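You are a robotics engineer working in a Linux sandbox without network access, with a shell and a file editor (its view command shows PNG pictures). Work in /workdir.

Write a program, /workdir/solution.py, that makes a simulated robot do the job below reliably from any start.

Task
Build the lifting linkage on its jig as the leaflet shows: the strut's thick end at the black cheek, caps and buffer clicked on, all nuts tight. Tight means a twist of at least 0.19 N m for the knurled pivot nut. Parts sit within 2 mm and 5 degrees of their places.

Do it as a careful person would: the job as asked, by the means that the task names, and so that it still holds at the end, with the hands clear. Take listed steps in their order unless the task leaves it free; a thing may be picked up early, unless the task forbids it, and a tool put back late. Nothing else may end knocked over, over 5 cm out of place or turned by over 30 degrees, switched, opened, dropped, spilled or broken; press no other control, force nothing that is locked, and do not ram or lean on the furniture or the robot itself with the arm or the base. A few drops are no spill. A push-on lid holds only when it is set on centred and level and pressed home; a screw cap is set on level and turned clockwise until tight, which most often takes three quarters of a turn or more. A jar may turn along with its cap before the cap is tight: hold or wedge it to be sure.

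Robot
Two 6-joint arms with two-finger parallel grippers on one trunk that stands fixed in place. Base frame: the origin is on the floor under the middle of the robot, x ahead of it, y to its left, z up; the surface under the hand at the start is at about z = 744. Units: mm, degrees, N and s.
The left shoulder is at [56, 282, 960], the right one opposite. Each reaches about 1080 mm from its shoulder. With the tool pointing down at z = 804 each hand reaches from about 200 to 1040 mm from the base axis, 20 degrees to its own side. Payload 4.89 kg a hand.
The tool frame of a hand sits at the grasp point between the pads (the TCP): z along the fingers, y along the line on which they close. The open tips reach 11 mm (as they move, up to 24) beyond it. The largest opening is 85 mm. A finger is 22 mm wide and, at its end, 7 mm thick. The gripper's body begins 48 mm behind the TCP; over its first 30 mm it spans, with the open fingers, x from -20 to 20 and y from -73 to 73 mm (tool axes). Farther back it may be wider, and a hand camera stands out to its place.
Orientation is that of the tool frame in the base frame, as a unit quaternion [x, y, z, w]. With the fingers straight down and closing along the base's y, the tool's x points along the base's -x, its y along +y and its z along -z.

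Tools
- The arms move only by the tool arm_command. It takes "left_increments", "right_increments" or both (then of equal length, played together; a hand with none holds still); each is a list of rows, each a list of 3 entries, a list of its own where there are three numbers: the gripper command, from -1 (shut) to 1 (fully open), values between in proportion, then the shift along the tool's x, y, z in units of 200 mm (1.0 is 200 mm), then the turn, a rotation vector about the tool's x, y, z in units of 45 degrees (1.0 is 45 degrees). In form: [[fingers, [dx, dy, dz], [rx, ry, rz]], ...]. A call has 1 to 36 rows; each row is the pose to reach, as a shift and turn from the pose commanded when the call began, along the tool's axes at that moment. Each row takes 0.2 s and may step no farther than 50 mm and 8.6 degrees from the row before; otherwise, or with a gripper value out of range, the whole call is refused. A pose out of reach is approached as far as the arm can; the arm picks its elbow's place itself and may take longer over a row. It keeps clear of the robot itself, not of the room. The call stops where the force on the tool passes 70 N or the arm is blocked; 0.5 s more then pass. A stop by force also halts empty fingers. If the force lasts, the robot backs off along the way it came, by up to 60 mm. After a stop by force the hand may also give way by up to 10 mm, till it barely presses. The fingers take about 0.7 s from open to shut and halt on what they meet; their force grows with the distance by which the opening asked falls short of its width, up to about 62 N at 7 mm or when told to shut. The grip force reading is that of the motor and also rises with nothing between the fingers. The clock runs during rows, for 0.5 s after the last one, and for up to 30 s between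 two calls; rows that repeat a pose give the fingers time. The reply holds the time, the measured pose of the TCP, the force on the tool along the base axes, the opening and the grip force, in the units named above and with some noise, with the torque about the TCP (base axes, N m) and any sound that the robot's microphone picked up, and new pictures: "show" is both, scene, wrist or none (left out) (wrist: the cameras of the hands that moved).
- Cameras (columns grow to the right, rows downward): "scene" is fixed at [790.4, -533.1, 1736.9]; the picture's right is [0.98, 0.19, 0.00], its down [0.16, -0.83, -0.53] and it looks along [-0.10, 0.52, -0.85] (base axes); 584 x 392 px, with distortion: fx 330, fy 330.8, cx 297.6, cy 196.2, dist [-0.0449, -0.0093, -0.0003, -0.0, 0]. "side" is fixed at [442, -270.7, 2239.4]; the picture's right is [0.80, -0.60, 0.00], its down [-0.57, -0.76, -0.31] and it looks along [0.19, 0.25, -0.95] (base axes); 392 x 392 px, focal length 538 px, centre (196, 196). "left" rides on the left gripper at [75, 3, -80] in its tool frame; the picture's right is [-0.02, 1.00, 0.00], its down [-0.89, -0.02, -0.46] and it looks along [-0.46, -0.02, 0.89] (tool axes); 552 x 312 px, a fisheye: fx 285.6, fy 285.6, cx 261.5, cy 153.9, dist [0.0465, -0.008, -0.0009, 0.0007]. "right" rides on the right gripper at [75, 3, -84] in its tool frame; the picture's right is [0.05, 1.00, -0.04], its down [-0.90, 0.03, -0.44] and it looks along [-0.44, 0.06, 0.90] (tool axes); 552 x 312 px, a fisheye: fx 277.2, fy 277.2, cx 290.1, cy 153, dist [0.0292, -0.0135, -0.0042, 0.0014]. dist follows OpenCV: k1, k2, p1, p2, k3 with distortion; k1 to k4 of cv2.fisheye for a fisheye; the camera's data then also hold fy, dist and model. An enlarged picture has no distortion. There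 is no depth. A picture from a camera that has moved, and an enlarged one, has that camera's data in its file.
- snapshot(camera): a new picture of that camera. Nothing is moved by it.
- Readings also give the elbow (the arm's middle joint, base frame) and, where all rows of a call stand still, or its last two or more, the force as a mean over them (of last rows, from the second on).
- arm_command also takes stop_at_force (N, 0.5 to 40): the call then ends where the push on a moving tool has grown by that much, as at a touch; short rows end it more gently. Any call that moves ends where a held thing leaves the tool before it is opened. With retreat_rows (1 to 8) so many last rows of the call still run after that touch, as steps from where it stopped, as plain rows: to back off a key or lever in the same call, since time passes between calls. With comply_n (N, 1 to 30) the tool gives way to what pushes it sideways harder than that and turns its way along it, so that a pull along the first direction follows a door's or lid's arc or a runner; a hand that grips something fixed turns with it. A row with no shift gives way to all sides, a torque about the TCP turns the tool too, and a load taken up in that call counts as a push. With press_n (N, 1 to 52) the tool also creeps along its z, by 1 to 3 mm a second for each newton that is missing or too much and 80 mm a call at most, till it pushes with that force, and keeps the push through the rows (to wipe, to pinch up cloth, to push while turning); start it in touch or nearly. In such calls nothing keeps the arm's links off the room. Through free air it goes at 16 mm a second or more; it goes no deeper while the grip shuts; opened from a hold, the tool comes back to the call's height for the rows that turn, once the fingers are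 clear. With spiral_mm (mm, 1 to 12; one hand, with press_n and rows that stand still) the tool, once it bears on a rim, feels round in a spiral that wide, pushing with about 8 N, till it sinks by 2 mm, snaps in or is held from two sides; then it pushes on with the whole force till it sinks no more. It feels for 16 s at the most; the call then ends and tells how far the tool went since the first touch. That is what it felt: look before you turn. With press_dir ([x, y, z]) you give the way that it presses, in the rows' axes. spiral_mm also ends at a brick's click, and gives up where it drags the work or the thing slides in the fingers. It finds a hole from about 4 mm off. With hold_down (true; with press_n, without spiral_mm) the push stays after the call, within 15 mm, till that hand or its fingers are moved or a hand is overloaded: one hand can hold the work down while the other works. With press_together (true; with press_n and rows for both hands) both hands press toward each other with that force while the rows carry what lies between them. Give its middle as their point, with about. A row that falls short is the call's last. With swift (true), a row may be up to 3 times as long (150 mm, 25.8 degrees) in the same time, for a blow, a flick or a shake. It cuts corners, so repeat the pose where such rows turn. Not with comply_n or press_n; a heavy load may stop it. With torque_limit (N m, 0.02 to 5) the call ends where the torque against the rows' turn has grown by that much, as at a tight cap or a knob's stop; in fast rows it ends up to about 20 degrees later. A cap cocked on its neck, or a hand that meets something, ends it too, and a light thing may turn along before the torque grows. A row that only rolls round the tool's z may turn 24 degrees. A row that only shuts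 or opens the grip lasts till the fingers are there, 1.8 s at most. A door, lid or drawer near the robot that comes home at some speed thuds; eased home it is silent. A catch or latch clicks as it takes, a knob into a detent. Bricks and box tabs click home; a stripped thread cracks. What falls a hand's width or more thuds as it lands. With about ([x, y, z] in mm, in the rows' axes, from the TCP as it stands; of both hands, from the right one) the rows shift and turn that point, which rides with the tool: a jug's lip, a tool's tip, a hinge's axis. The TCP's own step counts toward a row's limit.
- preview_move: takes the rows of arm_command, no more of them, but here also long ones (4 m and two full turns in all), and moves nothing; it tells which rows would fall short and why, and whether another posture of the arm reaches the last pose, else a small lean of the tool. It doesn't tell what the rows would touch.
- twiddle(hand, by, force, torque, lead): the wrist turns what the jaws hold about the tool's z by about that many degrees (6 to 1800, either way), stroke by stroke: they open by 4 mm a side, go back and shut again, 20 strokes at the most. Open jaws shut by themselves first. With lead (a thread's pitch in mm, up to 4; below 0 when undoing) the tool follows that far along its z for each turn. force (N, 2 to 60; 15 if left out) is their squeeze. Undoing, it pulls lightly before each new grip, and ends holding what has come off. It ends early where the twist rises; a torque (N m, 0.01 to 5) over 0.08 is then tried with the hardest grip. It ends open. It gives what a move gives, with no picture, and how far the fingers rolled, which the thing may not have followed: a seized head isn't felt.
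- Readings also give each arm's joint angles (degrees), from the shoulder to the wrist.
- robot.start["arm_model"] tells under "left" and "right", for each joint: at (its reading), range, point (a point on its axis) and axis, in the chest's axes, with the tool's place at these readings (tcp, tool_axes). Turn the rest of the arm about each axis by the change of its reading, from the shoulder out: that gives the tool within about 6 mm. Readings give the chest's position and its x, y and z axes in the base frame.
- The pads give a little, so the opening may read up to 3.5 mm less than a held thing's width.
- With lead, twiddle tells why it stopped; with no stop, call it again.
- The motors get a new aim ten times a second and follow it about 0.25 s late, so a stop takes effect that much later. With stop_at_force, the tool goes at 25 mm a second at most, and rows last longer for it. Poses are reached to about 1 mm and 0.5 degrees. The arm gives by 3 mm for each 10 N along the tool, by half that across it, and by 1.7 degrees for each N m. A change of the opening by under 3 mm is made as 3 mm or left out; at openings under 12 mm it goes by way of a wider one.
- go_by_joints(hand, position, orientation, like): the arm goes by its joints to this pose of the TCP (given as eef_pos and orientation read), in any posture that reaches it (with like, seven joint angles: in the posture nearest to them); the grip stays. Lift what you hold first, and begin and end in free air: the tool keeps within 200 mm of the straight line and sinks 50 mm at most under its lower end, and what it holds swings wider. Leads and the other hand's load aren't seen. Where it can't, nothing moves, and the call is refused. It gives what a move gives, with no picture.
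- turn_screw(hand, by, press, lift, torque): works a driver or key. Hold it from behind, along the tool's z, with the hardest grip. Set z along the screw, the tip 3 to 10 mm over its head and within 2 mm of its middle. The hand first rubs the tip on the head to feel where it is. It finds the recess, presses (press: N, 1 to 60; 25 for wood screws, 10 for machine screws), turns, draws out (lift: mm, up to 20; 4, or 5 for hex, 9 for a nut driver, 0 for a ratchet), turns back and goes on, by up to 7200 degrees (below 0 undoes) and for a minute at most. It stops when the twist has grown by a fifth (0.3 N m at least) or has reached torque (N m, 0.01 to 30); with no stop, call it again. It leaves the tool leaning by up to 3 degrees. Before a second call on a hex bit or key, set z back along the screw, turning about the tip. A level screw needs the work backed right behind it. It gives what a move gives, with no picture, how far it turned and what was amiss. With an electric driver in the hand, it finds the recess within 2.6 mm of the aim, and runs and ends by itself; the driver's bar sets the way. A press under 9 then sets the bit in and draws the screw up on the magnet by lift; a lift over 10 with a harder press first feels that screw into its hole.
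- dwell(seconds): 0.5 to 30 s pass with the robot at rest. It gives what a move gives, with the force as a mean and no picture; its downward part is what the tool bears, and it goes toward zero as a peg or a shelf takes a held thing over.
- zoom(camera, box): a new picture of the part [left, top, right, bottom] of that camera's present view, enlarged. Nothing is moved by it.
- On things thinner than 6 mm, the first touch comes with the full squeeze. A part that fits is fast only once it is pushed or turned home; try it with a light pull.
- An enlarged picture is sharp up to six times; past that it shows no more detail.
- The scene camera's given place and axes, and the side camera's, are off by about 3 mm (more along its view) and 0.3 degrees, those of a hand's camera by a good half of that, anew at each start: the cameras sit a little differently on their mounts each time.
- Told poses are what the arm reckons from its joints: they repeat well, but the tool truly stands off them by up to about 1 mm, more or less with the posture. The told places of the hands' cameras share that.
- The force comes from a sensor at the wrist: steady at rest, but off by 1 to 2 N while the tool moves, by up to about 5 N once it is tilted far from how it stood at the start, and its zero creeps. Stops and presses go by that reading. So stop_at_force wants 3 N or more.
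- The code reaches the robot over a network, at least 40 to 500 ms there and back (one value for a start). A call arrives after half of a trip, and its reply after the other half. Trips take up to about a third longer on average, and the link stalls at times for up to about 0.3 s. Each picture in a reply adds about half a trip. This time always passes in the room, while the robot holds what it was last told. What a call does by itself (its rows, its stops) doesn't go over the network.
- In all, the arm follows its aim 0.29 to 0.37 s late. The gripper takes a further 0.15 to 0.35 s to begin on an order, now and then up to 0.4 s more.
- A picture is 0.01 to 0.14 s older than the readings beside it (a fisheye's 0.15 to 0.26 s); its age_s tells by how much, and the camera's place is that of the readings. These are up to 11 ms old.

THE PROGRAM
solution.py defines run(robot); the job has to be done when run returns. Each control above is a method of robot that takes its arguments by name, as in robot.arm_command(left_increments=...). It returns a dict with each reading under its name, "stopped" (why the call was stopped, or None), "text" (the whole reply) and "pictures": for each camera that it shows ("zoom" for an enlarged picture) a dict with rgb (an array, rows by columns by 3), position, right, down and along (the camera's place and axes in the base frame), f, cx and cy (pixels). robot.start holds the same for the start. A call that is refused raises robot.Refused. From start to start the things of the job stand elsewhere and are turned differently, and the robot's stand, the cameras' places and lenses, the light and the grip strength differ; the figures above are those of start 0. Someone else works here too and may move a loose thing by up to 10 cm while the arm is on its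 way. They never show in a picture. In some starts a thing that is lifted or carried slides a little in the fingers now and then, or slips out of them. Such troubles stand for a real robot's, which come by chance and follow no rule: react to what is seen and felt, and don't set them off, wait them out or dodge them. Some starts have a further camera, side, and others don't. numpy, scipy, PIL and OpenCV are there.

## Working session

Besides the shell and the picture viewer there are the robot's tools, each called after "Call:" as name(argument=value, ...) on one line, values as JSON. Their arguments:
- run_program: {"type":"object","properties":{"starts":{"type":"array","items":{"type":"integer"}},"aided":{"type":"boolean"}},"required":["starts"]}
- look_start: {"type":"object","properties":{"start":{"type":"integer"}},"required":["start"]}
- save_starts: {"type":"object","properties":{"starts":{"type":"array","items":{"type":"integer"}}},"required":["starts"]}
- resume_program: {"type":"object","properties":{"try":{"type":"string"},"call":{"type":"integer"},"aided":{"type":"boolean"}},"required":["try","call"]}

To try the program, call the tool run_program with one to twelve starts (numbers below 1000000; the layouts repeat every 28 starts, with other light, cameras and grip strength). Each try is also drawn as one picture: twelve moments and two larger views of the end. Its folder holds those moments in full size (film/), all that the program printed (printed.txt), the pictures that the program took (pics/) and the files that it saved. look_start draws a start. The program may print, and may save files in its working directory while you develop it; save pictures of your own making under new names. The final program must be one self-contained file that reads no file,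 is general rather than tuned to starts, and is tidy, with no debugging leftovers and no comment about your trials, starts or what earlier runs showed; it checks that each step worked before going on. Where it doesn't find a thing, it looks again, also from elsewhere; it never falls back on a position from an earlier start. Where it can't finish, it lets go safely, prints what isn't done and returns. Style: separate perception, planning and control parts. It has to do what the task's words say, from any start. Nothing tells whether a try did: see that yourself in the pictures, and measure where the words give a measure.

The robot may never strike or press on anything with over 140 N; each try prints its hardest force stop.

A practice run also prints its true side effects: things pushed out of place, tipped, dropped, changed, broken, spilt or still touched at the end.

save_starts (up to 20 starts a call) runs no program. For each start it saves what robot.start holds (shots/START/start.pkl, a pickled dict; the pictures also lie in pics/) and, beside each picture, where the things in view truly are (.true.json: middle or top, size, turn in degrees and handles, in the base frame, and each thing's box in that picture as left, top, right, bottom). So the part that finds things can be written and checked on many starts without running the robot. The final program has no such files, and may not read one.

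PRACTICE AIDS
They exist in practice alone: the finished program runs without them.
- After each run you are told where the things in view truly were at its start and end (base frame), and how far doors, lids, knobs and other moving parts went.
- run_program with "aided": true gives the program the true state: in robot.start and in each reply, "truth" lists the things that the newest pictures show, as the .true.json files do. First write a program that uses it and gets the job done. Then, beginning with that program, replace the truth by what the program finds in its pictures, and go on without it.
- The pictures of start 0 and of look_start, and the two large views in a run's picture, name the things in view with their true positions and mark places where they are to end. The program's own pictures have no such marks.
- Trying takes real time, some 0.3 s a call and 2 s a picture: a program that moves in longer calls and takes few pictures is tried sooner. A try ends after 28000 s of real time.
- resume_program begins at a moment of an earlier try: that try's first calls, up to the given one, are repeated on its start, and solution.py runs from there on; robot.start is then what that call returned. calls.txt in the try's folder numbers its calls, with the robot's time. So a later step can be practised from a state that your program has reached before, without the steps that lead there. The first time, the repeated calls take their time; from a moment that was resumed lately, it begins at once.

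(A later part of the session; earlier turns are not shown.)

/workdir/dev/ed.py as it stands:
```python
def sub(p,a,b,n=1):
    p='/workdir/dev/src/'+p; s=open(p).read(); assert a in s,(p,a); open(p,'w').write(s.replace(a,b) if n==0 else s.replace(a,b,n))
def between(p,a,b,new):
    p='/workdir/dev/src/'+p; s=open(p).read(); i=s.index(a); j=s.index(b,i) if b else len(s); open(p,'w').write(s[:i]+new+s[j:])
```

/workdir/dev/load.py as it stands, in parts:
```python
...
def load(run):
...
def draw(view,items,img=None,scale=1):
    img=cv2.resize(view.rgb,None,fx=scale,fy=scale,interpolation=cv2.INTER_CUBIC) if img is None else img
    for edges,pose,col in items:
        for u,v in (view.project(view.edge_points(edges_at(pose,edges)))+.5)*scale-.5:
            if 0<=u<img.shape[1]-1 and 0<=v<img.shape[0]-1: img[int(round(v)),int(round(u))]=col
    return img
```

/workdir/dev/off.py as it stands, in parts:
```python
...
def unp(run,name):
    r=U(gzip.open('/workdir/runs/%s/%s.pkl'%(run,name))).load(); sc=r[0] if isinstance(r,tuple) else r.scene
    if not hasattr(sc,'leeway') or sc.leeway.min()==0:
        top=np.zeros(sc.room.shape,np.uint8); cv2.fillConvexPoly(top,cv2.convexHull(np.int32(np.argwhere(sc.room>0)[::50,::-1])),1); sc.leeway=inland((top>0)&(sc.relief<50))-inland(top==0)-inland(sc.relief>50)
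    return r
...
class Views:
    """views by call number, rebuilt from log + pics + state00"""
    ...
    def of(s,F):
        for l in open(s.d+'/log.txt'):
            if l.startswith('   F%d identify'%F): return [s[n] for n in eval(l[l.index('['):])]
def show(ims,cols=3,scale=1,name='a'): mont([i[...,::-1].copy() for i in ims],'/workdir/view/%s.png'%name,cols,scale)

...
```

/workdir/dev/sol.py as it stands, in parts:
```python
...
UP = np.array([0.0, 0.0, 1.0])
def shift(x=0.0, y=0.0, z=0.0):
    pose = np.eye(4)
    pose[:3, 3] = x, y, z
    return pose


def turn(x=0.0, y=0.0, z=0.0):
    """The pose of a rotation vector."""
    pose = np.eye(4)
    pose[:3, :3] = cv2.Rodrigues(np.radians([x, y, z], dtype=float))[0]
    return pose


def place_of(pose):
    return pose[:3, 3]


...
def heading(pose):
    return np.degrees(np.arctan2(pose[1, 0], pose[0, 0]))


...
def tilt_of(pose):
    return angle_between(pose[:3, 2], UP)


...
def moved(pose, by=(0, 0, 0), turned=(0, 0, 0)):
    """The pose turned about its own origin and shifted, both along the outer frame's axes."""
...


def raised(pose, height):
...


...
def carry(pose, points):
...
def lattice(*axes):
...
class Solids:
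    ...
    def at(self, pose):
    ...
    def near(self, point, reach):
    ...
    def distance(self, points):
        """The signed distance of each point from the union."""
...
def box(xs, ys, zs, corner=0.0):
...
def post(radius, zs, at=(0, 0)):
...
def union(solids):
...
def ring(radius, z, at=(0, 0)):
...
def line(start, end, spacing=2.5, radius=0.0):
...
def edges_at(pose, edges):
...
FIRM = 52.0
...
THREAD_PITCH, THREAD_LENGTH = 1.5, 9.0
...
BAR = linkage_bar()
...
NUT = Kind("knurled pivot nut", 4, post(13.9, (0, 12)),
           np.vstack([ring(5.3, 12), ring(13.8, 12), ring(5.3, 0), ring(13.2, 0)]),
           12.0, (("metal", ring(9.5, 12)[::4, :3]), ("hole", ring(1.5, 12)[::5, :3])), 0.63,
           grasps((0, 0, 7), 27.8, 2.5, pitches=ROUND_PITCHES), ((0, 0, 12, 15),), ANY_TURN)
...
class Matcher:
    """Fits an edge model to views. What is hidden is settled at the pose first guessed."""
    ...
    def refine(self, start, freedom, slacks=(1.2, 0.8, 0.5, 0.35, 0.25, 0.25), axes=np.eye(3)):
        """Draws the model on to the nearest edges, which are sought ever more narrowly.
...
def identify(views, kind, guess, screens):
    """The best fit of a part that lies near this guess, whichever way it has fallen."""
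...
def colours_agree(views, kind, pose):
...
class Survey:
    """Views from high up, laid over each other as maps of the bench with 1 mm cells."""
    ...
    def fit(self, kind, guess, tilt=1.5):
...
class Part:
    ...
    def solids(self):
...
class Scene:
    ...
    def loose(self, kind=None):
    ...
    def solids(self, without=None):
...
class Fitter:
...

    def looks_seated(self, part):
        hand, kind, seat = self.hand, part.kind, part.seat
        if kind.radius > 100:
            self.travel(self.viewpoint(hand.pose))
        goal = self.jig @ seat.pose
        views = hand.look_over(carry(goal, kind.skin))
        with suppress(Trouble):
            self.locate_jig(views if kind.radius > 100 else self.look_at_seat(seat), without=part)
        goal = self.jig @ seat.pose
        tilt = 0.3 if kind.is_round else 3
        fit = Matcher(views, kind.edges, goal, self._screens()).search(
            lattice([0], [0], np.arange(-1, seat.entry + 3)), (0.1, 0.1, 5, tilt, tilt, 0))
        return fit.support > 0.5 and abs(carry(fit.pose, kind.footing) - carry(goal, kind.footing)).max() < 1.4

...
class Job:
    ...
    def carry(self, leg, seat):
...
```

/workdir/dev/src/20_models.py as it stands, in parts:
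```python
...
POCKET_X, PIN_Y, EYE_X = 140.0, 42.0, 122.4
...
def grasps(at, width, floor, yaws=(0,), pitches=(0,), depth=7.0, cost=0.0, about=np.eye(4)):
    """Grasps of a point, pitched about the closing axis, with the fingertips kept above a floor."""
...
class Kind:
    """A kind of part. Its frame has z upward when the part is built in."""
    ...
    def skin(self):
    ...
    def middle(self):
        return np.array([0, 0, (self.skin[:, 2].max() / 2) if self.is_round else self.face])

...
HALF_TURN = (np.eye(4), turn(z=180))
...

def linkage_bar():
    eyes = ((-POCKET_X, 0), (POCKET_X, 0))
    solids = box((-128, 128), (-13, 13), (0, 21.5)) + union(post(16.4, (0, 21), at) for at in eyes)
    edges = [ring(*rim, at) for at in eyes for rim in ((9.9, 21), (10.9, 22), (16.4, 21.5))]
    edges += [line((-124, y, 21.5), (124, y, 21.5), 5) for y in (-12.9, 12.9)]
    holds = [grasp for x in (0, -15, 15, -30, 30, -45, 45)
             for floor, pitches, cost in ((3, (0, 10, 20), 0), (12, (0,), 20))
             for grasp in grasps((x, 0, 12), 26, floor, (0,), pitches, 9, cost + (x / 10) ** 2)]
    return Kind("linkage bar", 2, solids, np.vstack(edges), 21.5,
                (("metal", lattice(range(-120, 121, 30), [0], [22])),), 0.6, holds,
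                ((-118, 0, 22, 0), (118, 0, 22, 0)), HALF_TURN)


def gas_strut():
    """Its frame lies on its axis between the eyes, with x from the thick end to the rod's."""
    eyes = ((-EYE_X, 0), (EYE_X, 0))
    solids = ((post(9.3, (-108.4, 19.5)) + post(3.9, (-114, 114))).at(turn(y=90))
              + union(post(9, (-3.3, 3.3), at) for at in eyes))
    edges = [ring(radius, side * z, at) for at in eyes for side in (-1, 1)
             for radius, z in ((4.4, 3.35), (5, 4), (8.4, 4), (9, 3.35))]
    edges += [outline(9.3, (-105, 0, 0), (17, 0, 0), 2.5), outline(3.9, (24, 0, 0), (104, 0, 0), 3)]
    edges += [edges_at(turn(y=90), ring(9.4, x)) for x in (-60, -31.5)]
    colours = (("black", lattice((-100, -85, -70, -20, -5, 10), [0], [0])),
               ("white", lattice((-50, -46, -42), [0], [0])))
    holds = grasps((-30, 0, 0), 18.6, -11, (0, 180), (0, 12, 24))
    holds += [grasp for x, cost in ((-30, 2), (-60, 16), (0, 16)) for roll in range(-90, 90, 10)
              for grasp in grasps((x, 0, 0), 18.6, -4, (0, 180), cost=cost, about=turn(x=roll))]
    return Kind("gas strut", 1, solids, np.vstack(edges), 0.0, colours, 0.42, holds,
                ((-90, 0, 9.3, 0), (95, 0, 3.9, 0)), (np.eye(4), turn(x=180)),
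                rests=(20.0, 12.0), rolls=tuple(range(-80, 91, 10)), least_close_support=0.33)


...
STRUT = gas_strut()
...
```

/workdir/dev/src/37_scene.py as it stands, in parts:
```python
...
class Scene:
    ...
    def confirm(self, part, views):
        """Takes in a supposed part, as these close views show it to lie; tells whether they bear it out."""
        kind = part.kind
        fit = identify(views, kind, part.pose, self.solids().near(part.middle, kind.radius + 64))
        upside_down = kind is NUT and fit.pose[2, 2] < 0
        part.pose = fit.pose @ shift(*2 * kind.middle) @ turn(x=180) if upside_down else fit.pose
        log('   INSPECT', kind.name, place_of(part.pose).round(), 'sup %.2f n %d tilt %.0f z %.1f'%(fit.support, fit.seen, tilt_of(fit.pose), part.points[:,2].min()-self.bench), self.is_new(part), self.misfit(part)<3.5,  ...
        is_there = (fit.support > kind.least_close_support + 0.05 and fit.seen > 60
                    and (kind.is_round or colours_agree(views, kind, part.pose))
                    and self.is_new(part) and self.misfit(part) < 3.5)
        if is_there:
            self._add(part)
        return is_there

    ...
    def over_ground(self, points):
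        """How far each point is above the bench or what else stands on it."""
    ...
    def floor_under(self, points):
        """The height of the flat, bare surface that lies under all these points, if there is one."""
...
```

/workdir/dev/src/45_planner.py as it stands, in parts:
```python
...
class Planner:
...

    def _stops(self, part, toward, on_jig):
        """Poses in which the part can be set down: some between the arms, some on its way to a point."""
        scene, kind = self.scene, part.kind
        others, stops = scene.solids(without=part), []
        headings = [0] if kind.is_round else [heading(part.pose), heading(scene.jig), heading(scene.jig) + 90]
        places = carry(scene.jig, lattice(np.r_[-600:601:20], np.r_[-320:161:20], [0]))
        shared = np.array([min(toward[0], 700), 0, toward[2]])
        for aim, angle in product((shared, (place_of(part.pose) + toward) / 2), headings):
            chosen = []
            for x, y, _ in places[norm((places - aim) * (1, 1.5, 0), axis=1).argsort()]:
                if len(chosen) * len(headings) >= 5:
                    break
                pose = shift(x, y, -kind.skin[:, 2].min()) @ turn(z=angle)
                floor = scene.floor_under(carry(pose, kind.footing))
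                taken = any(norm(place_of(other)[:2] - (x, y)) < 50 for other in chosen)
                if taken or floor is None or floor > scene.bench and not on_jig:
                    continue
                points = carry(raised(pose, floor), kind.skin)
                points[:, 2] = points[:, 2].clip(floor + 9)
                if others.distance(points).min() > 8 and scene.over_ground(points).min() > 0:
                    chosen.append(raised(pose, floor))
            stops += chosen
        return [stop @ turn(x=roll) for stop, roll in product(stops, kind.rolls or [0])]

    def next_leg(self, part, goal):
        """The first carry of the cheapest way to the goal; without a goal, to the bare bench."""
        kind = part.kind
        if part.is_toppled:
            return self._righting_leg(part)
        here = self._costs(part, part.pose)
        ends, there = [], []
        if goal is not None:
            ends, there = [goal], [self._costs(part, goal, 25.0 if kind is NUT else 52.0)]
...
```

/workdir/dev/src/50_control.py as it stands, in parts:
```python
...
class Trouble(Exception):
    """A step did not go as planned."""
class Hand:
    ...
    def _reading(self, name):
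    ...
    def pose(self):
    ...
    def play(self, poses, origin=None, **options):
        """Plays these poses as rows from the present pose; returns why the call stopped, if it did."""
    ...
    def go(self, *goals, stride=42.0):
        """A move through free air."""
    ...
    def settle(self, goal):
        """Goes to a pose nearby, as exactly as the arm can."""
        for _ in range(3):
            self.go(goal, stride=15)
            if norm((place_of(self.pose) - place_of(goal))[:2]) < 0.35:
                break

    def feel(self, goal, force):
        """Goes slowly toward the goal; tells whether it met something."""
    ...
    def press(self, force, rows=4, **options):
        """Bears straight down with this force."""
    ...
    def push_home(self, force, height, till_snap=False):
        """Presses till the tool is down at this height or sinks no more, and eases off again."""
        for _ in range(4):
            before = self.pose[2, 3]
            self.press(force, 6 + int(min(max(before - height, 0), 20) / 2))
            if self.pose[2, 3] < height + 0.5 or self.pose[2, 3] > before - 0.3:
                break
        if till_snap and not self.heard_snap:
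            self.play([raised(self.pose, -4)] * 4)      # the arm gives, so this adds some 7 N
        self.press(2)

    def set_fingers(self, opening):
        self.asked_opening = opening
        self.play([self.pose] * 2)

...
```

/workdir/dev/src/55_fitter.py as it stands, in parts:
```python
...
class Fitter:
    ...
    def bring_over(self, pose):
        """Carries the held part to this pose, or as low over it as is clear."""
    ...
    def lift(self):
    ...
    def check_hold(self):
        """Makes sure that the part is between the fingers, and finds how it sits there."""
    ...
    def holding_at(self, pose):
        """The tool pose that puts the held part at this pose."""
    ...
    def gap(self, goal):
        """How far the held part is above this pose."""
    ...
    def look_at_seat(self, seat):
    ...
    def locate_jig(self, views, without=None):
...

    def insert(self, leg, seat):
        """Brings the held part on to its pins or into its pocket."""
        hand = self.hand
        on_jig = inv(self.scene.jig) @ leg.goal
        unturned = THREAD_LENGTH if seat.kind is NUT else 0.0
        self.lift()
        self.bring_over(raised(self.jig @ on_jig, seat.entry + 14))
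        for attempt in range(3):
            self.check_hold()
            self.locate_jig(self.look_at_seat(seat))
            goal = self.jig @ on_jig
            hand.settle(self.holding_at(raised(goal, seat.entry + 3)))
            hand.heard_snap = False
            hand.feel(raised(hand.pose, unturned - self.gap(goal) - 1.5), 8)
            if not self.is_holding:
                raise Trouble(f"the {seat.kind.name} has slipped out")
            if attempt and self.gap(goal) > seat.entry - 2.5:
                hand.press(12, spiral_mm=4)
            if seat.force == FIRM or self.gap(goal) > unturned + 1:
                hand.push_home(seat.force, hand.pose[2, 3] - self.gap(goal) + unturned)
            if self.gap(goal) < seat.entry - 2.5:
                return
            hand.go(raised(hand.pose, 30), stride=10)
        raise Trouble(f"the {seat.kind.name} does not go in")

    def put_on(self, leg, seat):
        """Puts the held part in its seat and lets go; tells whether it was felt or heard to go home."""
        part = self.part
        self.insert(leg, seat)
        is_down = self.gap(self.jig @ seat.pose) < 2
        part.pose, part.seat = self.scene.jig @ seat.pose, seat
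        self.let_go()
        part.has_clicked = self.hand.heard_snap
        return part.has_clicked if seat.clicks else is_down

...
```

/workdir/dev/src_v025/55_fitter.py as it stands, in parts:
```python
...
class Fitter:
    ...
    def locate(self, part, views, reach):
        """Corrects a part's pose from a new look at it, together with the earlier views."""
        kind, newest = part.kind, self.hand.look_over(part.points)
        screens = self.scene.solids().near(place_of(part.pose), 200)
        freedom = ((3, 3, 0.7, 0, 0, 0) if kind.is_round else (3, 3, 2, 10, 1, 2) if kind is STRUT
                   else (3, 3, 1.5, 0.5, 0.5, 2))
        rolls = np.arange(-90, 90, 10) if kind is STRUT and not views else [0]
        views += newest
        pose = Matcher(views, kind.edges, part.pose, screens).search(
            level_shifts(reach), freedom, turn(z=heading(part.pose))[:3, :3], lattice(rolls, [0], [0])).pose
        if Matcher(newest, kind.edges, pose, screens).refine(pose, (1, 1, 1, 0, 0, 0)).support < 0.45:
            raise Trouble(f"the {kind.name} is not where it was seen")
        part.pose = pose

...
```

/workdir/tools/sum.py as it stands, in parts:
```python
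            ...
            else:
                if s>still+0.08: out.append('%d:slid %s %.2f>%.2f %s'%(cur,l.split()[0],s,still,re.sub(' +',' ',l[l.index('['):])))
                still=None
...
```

```bash
cd /workdir && python3 - <<'EOF'
import sys; sys.path.insert(0,'dev')
from ed import *
sub('50_control.py','''        if till_snap and not self.heard_snap:
            self.play([raised(self.pose, -4)] * 4)      # the arm gives, so this adds some 7 N
''','''        for _ in range(3):
            if till_snap and not self.heard_snap:
                self.straighten_push()
''')
sub('50_control.py','''    def set_fingers(self''','''    def straighten_push(self):
        """Gives way to the side force that comes with a push, and bears down a little harder."""
        aside = np.multiply(self._reading("contact_force"), (0.2, 0.2, 0))
        self.play([moved(self.pose, aside - 2 * UP)] * 3)

    def set_fingers(self''')
between('55_fitter.py','    def insert(self','    def put_on(','''    def insert(self, leg, seat):
        """Brings the held part on to its pins or into its pocket."""
        hand, on_jig = self.hand, inv(self.scene.jig) @ leg.goal
        self.lift()
        self.bring_over(raised(self.jig @ on_jig, seat.entry + 14))
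        for attempt in range(3):
            self.check_hold()
            self.locate_jig(self.look_at_seat(seat))
            if self.lower(self.jig @ on_jig, seat, feel_round=attempt > 0):
                return
            hand.go(raised(hand.pose, 30), stride=10)
        raise Trouble(f"the {seat.kind.name} does not go in")

    def lower(self, goal, seat, feel_round):
        """Lowers the held part toward this pose in its seat; tells whether it got past the rim."""
        hand, rim = self.hand, seat.entry - 2.5
        unturned = THREAD_LENGTH if seat.kind is NUT else 0.0

        def may_jump():
            """Whether it is caught so high that a firm push would end in a hard landing."""
            return seat.force == FIRM and self.gap(goal) > (rim if seat.clicks else seat.entry)

        hand.settle(self.holding_at(raised(goal, seat.entry + 3)))
        hand.heard_snap = False
        hand.feel(raised(hand.pose, unturned - self.gap(goal) - 1.5), 8)
        if not self.is_holding:
            raise Trouble(f"the {seat.kind.name} has slipped out")
        if may_jump() or feel_round and self.gap(goal) > rim:
            hand.press(12, spiral_mm=4)
        if not may_jump() and (seat.force == FIRM or self.gap(goal) > unturned + 1):
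            hand.push_home(seat.force, hand.pose[2, 3] - self.gap(goal) + unturned, till_snap=seat.clicks)
        return self.gap(goal) < rim

''')
EOF
python3 dev/build.py dbg; cat dev/load.py | head -40; cat dev/sf.py | head -30; ls runs/036_start57/*.pkl | tr '\n' ' '
```

```text
import sys,glob,pickle,json,time
sys.path[:0]=['/workdir/dev','/workdir/tools']
from sol import *
from mont import mont
from truth import things
np.set_printoptions(suppress=True, precision=2, linewidth=200)
class Cam(HandCamera):
    def __init__(s,told): s.told_mount=s.mount=told; s.white=np.full(3,230.)
def load(run):
    if not run.startswith('/'): run='/workdir/runs/'+run
    P=pickle.load(open(run+'/pics.pkl','rb')); files=sorted(glob.glob(run+'/pics/*_zoom.json'),key=lambda f:int(f.split('/')[-1].split('_')[0]))
    J=[(json.load(open(f)),f) for f in files]
    cams={}; V=[]; k=0
    for p in P:
        pic=dict(p['picture'])
        for kk in range(k,len(J)):
            if np.allclose(J[kk][0]['position'],pic['position']) and np.allclose(J[kk][0]['along'],pic['along']): break
        else: V.append(None); continue
        k=kk+1
        pic['rgb']=cv2.imread(J[kk][1][:-4]+'png')[...,::-1].copy()
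        c=cams.setdefault(p['cam'],Cam(p['told'])); c.mount=p['mount']
        v=View(pic,c,p['opening']); v.n=p['n']; v.file=J[kk][1][:-4]+'png'; V.append(v)
    return V,list(cams.values())
def save(name,rgb): cv2.imwrite('/workdir/view/'+name+'.png',np.uint8(np.clip(rgb,0,255))[...,::-1])
def draw(view,items,img=None,scale=1):
    img=cv2.resize(view.rgb,None,fx=scale,fy=scale,interpolation=cv2.INTER_CUBIC) if img is None else img
    for edges,pose,col in items:
        for u,v in (view.project(view.edge_points(edges_at(pose,edges)))+.5)*scale-.5:
            if 0<=u<img.shape[1]-1 and 0<=v<img.shape[0]-1: img[int(round(v)),int(round(u))]=col
    return img
from off import *
def fitims(run,specs):
    V,C=load(run); V={v.n:v for v in V if v}; F=pickle.load(open('/workdir/runs/%s/fits.pkl'%run,'rb')); ims=[]
    for i,k in specs:
        f=F[i]; im=draw(V[f['views'][k]],[(np.float64(f['edges'][k]),f['pose'],(255,0,255))]); m=(im==(255,0,255)).all(2); im[cv2.dilate(np.uint8(m),np.ones((2,2)))>0]=(255,0,255)
        im=cv2.resize(im,(330,330),interpolation=cv2.INTER_AREA); cv2.putText(im,'%s F%d'%(run[4:],i),(3,14),0,.5,(255,255,0)); ims.append(im)
    return ims
if __name__=='__main__':
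    ims=[]
    for a in sys.argv[2:]:
        r,fs=a.split('='); ims+=fitims(r,[(int(x.split(':')[0]),int((x+':-1').split(':')[1])) for x in fs.split(',')])
    show(ims,int(sys.argv[1]),1)
runs/036_start57/fits.pkl runs/036_start57/pics.pkl runs/036_start57/scene058.pkl runs/036_start57/scene1046.pkl runs/036_start57/scene1096.pkl runs/036_start57/scene309.pkl runs/036_start57/scene358.pkl runs/036_start57/scene446.pkl runs/036_start57/scene496.pkl runs/036_start57/scene546.pkl runs/036_start57/scene596.pkl runs/036_start57/scene646.pkl runs/036_start57/scene696.pkl runs/036_start57/scene746.pkl runs/036_start57/scene796.pkl runs/036_start57/scene846.pkl runs/036_start57/scene896.pkl runs/036_start57/scene946.pkl runs/036_start57/scene996.pkl runs/036_start57/state00.pkl runs/036_start57/state01.pkl runs/036_start57/state02.pkl runs/036_start57/state03.pkl runs/036_start57/state04.pkl runs/036_start57/state05.pkl runs/036_start57/state06.pkl runs/036_start57/state07.pkl runs/036_start57/state08.pkl runs/036_start57/state09.pkl runs/036_start57/state10.pkl runs/036_start57/state11.pkl 
```

```bash
cd /workdir/dev && cat > t10.py <<'EOF'
from off import *
import dataclasses
flip=shift(z=11)@turn(x=180)@shift(z=-11)
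E2=np.vstack([BAR.edges,edges_at(flip,BAR.edges)])
B2=dataclasses.replace(BAR,edges=E2)
B2.__dict__['middle']=np.array([0,0,11.])
B2.__dict__['tumbles']=[shift(z=11)@turn(y=p)@turn(x=r)@shift(z=-11) for r in (-60,-30,0,30,60,90) for p in np.linspace(-16,16,15)]
W=Views('036_start57'); sc=unp('036_start57','scene446')[0]
V=W.of(160)
for g in (shift(574,185,744)@turn(z=-83),):
    t=time.time(); f=identify(V,B2,g,sc.solids().near(place_of(g),220)); print(f.support,f.seen,carry(f.pose,(0,0,11)),tilt_of(f.pose),heading(f.pose),time.time()-t)
m=Matcher(V,E2,f.pose,B2.solids.at(f.pose))
show([draw(v,[(e,f.pose,(255,0,255))],scale=1) for v,e,_ in m.shown],3,0.8)
for run in ('036_start57','036_start58','036_start59','036_start61','036_start34','031_start42'):
    VV,C=load(run); VV={v.n:v for v in VV if v}; F=pickle.load(open('/workdir/runs/%s/fits.pkl'%run,'rb')); out=[]
    for i,x in enumerate(F):
        if x['who'] in('locate','looks_seated') and x['edges'] and abs(np.vstack(x['edges'])[:,2]-21.5).max()<.6:
            vs=[VV[n] for n in x['views']]; r=[Matcher(vs,E,x['pose'],BAR.solids.at(x['pose'])).refine(x['pose'],(3,3,1.5,.5,.5,2)) for E in (BAR.edges,E2)]
            out.append('%s %.2f>%.2f %s'%(x['who'][:4],r[0].support,r[1].support,place_of(inv(r[0].pose)@r[1].pose).round(1)))
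    print(run,'; '.join(out[::2]))
    job=unp(run,'state00'); sv=Survey([v for n,v in sorted(VV.items())][:12])
    for v in sv.views: v.camera.mount=[h.camera.mount for h in job.hands.values() if np.allclose(h.camera.told_mount,v.camera.told_mount)][0]
    print('   survey',[(round(sv.fit(BAR,p.pose).support,2),round(sv.fit(B2,p.pose).support,2)) for p in job.scene.loose(BAR)])
EOF
python3 t10.py
```

```text
0.6843880156491329 1339 [569.89 187.2  749.46] 99.97604975901413 -82.83839812779496 5.749792814254761
036_start57 loca 0.78>0.75 [ 0.1  0.  -0.1]; loca 0.78>0.76 [ 0.   0.  -0.1]; loca 0.80>0.78 [ 0.   0.  -0.1]; loca 0.78>0.75 [ 0.1  0.  -0.2]; loca 0.63>0.62 [ 0.  0. -0.]; loca 0.63>0.61 [-0.   0.   0.1]
   survey [(0.75, 0.69), (0.74, 0.65)]
036_start58 loca 0.82>0.81 [ 0.1 -0.  -0.2]; loca 0.77>0.75 [ 0.1 -0.  -0.1]; loca 0.71>0.70 [ 0.1 -0.  -0.1]; loca 0.81>0.79 [ 0.1  0.  -0.2]; loca 0.74>0.72 [ 0.1  0.  -0.1]; loca 0.75>0.74 [ 0.  -0.  -0.1]
   survey [(0.74, 0.7), (0.71, 0.67)]
036_start59 loca 0.81>0.76 [ 0.1 -0.1 -0.2]; loca 0.61>0.59 [ 0.1 -0.  -0.3]; loca 0.60>0.59 [ 0.1 -0.  -0.1]; loca 0.80>0.76 [ 0.1 -0.1 -0.2]; loca 0.75>0.72 [ 0.1 -0.1 -0.2]; loca 0.70>0.67 [ 0.1 -0.1 -0.2]
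   survey [(0.79, 0.71), (0.77, 0.69)]
036_start61 loca 0.78>0.73 [ 0.1 -0.  -0.2]; loca 0.66>0.63 [ 0.1 -0.  -0.2]; loca 0.67>0.64 [ 0.  -0.  -0.1]; look 0.69>0.68 [-0.1  0.1 -0.2]; loca 0.79>0.74 [ 0.1 -0.1 -0.2]; loca 0.85>0.83 [ 0.1 -0.  -0. ]; loca 0.93>0.93 [-0.  0.  0.]
   survey [(0.78, 0.72), (0.76, 0.71)]
036_start34 loca 0.82>0.79 [ 0.  -0.  -0.1]; loca 0.80>0.78 [ 0.1 -0.  -0.1]; loca 0.78>0.75 [ 0.1 -0.  -0.1]; look 0.72>0.70 [-0.1  0.  -0.3]; loca 0.82>0.79 [ 0.1  0.  -0.2]; loca 0.86>0.83 [ 0.  0. -0.]; loca 0.89>0.86 [ 0.3 -0.  -0. ]
   survey [(0.73, 0.66), (0.72, 0.63)]
031_start42 loca 0.73>0.70 [ 0.1  0.  -0.2]; loca 0.69>0.67 [ 0.1  0.  -0.2]; loca 0.71>0.68 [ 0.   0.  -0.1]; loca 0.79>0.75 [ 0.1 -0.  -0.3]; loca 0.72>0.69 [ 0.1 -0.  -0.2]; loca 0.75>0.72 [ 0.1 -0.  -0.1]
   survey [(0.71, 0.67), (0.7, 0.63)]
```

View /workdir/view/a.png

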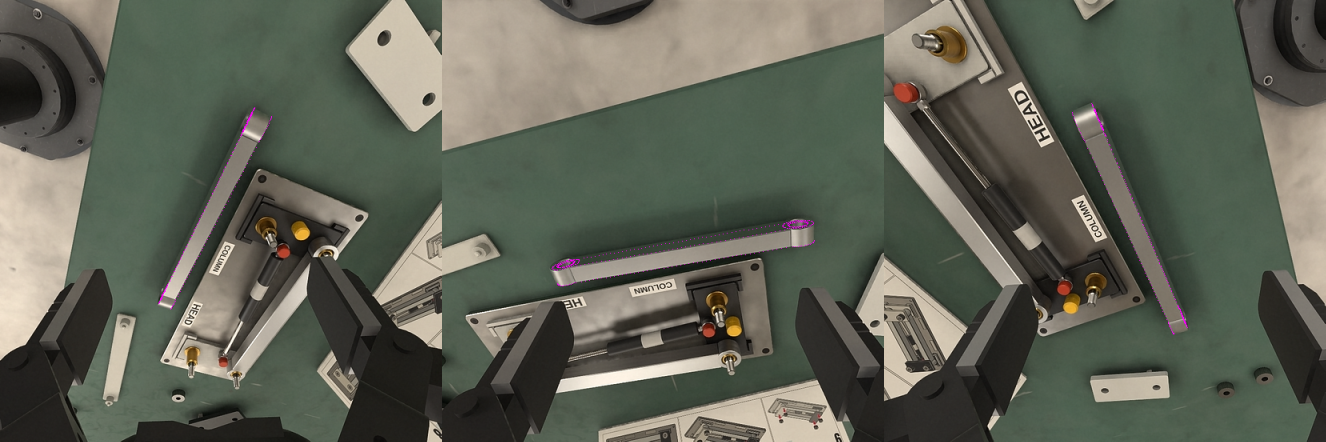

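```bash
cd /workdir && grep -n "rolls\|is_round and\|\.middle\b" dev/src/*.py | cut -c1-170; cat dev/t8.py | head -30; ls runs | wc -l; ls -d runs/*/state00.pkl | wc -l
```

```text
dev/src/20_models.py:111:    rolls: tuple = ()               # the angles about its length at which it may lie, if it can roll
dev/src/20_models.py:135:                     for roll in self.rolls[::2] or np.linspace(-20, 20, 3 + 2 * int(depth / 60))
dev/src/20_models.py:137:        return [shift(*self.middle) @ turned @ shift(*-self.middle) for turned in turns]
dev/src/20_models.py:208:                rests=(20.0, 12.0), rolls=tuple(range(-80, 91, 10)), least_close_support=0.33)
dev/src/30_perception.py:46:        self.middle = np.array([picture["cx"], picture["cy"]]) - 0.5
dev/src/30_perception.py:80:        return local[..., :2] / np.maximum(local[..., 2:], 1) * self.focal + self.middle
dev/src/30_perception.py:253:        best = max(best, fitted(best.pose @ shift(*kind.middle) @ wobble @ shift(*jolt[:3] - kind.middle)),
dev/src/35_survey.py:90:                patches, valid = self._flattened(view, mask, height + kind.middle[2])
dev/src/37_scene.py:18:        return carry(self.pose, self.kind.middle)
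dev/src/37_scene.py:22:        return self.kind.is_round and tilt_of(self.pose) > 40
dev/src/37_scene.py:80:            norm((other.middle - part.middle) * (1, 1, 0.4)) > 12
dev/src/37_scene.py:94:        fit = identify(views, kind, part.pose, self.solids().near(part.middle, kind.radius + 64))
dev/src/37_scene.py:96:        part.pose = fit.pose @ shift(*2 * kind.middle) @ turn(x=180) if upside_down else fit.pose
dev/src/37_scene.py:108:                for part in self.loose() if norm(part.middle - place) < 200}
dev/src/37_scene.py:124:            if on_bench and all(norm((other.middle - part.middle)[:2]) > 14 for other in known + chosen):
dev/src/45_planner.py:66:        return [stop @ turn(x=roll) for stop, roll in product(stops, kind.rolls or [0])]
dev/src/45_planner.py:102:        return min(legs, key=lambda leg: leg.cost + norm(place_of(leg.goal) - leg.part.middle) / 120,
dev/src/45_planner.py:111:        foot, fingers = shift(*part.middle[:2], part.points[:, 2].min()), finger_points(width + 2)
dev/src/45_planner.py:131:                 - norm(places - part.middle, axis=1) / 12)
dev/src/45_planner.py:208:        touch = self.push(part, np.r_[part.middle[:2], part.points[:, 2].max()], 0)
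dev/src/45_planner.py:212:        others = scene.solids(without=part).near(part.middle, part.kind.radius + 100)
dev/src/55_fitter.py:54:                     for tool in hand.reach.viewpoints(hand.camera.mount, part.middle, 175 + 1.1 * size, yaw)
dev/src/55_fitter.py:58:                views.append(hand.look(part.middle + lattice((-size, size), (-size, size), [0])))
dev/src/55_fitter.py:65:        freedom = ((3, 3, 0.7, 0, 0, 0) if kind.is_round else (3, 3, 2, 10, 1, 2) if kind.rolls
dev/src/55_fitter.py:67:        rolls = kind.rolls if kind.rolls and not views else [0]
dev/src/55_fitter.py:70:            level_shifts(reach), freedom, turn(z=heading(part.pose))[:3, :3], lattice(rolls, [0], [0])).pose
dev/src/60_job.py:110:        place = part.middle
dev/src/60_job.py:115:            log('   KNOCKED', other.kind.name, other.middle.round())
dev/src/60_job.py:165:        elif part.kind.is_round and tilt_of(part.pose) > 3:
from off import *
def desc(l,sc):
    if not l: return None
    p=l.part; return (p.kind.name,l.side,'cost',round(l.cost),'w',l.grasp.width,lean_and_yaw(p.pose@l.taken_as@l.grasp.tool).round(),lean_and_yaw(l.goal@l.grasp.tool).round(),place_of(l.goal).round(),round(tilt_of(l.goal)),round(carry(l.goal,p.kind.skin)[:,2].min()-sc.bench,1))
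if __name__=='__main__':
  W=Views('020_start17'); sc,kind,S=survey_of(W,474); print([(place_of(p).round(),round(heading(p))) for p in sc.suspects(S,kind)[:3]])
  for run,st,k,F in (('020_start4',9,BUSH,None),('020_start17',6,BUFFER,None),('020_start17',13,OUTER_HEAD_CHEEK,269),('020_start5',4,CAP,None),('020_start18',4,CAP,None),('020_start5',11,BAR,310)):
    job=unp(run,'state%02d'%st); sc=job.scene; p=sc.loose(k)[0]
    if F: p.pose=pickle.load(open('/workdir/runs/'+run+'/fits.pkl','rb'))[F]['pose']
    t=time.time(); print(run,desc(job.planner.best_leg([p],sc.jig@leaflet()[st].pose),sc),'%.1fs'%(time.time()-t))
  W=Views('020_start18'); S=Survey([W[n] for n in sorted(W.info)[2:14]]); sc=W.job.scene; print([place_of(p).round() for p in sc.suspects(S,OUTER_COLUMN_CHEEK)[:3]])
108
68
```

```bash
cd /workdir && python3 - <<'EOF'
import sys; sys.path.insert(0,'dev')
from ed import *
sub('20_models.py','''    rolls: tuple = ()               # the angles about its length at which it may lie, if it can roll
''','''    rolls: tuple = (0,)             # the angles about its length at which it may lie or be let go
''')
sub('20_models.py','''        return np.array([0, 0, (self.skin[:, 2].max() / 2) if self.is_round else self.face])''','''        return self.face / 2 * UP''')
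sub('20_models.py','''self.rolls[::2] or np.linspace(-20, 20, 3 + 2 * int(depth / 60))''','''np.union1d(self.rolls, np.linspace(-20, 20, 3 + 2 * int(depth / 60)))''')
between('20_models.py','def linkage_bar():','def gas_strut','''def linkage_bar():
    """One that has fallen on its side is taken by its faces, leant over and let drop flat."""
    eyes = ((-POCKET_X, 0), (POCKET_X, 0))
    solids = box((-128, 128), (-13, 13), (0, 21.5)) + union(post(16.4, (0, 21), at) for at in eyes)
    top = np.vstack([ring(*rim, at) for at in eyes for rim in ((9.9, 21), (10.9, 22), (16.4, 21.5))]
                    + [line((-124, y, 21.5), (124, y, 21.5), 5) for y in (-12.9, 12.9)])
    holds = [grasp for x in (0, -15, 15, -30, 30, -45, 45)
             for floor, pitches, cost in ((3, (0, 10, 20), 0), (12, (0,), 20))
             for grasp in grasps((x, 0, 12), 26, floor, (0,), pitches, 9, cost + (x / 10) ** 2)]
    holds += [grasp for x, roll in product((0, -30, 30), (-90, 90))
              for grasp in grasps((x, 0, 11), 22, 0, depth=1, cost=(x / 10) ** 2, about=turn(x=roll))]
    return Kind("linkage bar", 2, solids, np.vstack([top, edges_at(shift(z=21.5) @ turn(x=180), top)]), 21.5,
                (("metal", lattice(range(-120, 121, 30), [0], [16])),), 0.54, holds,
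                ((-118, 0, 22, 0), (118, 0, 22, 0)), HALF_TURN, rolls=(0, -42, 42, 90))


''')
sub('37_scene.py','upside_down = kind is NUT and','upside_down = kind in (NUT, BAR) and')
between('45_planner.py','    def _stops(self','    def next_leg','''    def _stops(self, part, toward, on_jig):
        """Poses in which the part can be set down: some between the arms, some on its way to a point."""
        scene, kind = self.scene, part.kind
        others, stops = scene.solids(without=part), []
        headings = [0] if kind.is_round else [heading(part.pose), heading(scene.jig), heading(scene.jig) + 90]
        places = carry(scene.jig, lattice(np.r_[-600:601:20], np.r_[-320:161:20], [0]))
        shared = np.array([min(toward[0], 700), 0, toward[2]])
        lying = [raised(turn(x=roll), -carry(turn(x=roll), kind.skin)[:, 2].min()) for roll in kind.rolls]
        for aim, angle in product((shared, (place_of(part.pose) + toward) / 2), headings):
            chosen = []
            for x, y, _ in places[norm((places - aim) * (1, 1.5, 0), axis=1).argsort()]:
                if len(chosen) * len(headings) >= 5:
                    break
                spot = shift(x, y) @ turn(z=angle)
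                floor = scene.floor_under(carry(spot, kind.footing))
                taken = any(norm(place_of(other)[:2] - (x, y)) < 50 for other in chosen)
                if taken or floor is None or floor > scene.bench and not on_jig:
                    continue
                points = carry(raised(spot, floor - kind.skin[:, 2].min()), kind.skin)
                points[:, 2] = points[:, 2].clip(floor + 9)
                if others.distance(points).min() > 8 and scene.over_ground(points).min() > 0:
                    chosen.append(raised(spot, floor))
            stops += chosen
        return [stop @ pose for stop, pose in product(stops, lying)]

''')
sub('55_fitter.py','''(3, 3, 2, 10, 1, 2) if kind.rolls
''','''(3, 3, 2, 10, 1, 2) if kind is STRUT
''')
sub('55_fitter.py','''kind.rolls if kind.rolls and not views''','''kind.rolls if kind is STRUT and not views''')
sub('60_job.py','''elif part.kind.is_round and tilt_of''','''elif part.kind is not STRUT and tilt_of''')
EOF
python3 dev/build.py dbg; cd dev; cat > t10.py <<'EOF'
from off import *
print([round(-carry(turn(x=r),STRUT.skin)[:,2].min(),2) for r in STRUT.rolls])
W=Views('036_start57'); sc=unp('036_start57','scene446')[0]
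true=shift(565,184,751)@turn(z=-83)@turn(x=90)@shift(z=-11)
for F in (160,164,168):
    V=W.of(F); g=shift(574,185,744)@turn(z=-83)
    t=time.time(); f=identify(V,BAR,g,sc.solids().near(place_of(g),220)); print(F,round(f.support,2),f.seen,carry(f.pose,(0,0,11)),tilt_of(f.pose),heading(f.pose),time.time()-t)
    f=Matcher(V,BAR.edges,true,BAR.solids.at(true)).refine(true,(4,4,4,15,15,4),(2,1.5,1.2,.7,.5,.35,.25,.25),true[:3,:3]); print('  from true',round(f.support,2),f.seen,carry(f.pose,(0,0,11)),tilt_of(f.pose),colours_agree(V,BAR,f.pose))
EOF
python3 t10.py
```

```text
[np.float64(9.44), np.float64(9.59), np.float64(9.44), np.float64(9.26), np.float64(9.26), np.float64(9.28), np.float64(9.24), np.float64(9.16), np.float64(9.3), np.float64(9.16), np.float64(9.24), np.float64(9.28), np.float64(9.26), np.float64(9.26), np.float64(9.44), np.float64(9.59), np.float64(9.44), np.float64(9.3)]
160 0.67 1383 [570.11 187.48 747.81] 100.56083464692472 -82.82945918198719 6.140556573867798
  from true 0.63 1340 [567.15 185.57 750.66] 89.74131151490002 True
164 0.65 1341 [567.37 185.86 749.59] 89.52977340674299 -82.8395632722229 6.175025701522827
  from true 0.65 1341 [567.34 185.71 749.76] 89.56529157720156 True
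168 0.67 1388 [570.28 187.36 747.27] 100.78122162027819 -82.81733734370823 6.278182744979858
  from true 0.63 1340 [567.3  185.71 749.75] 89.70918546260677 True
```

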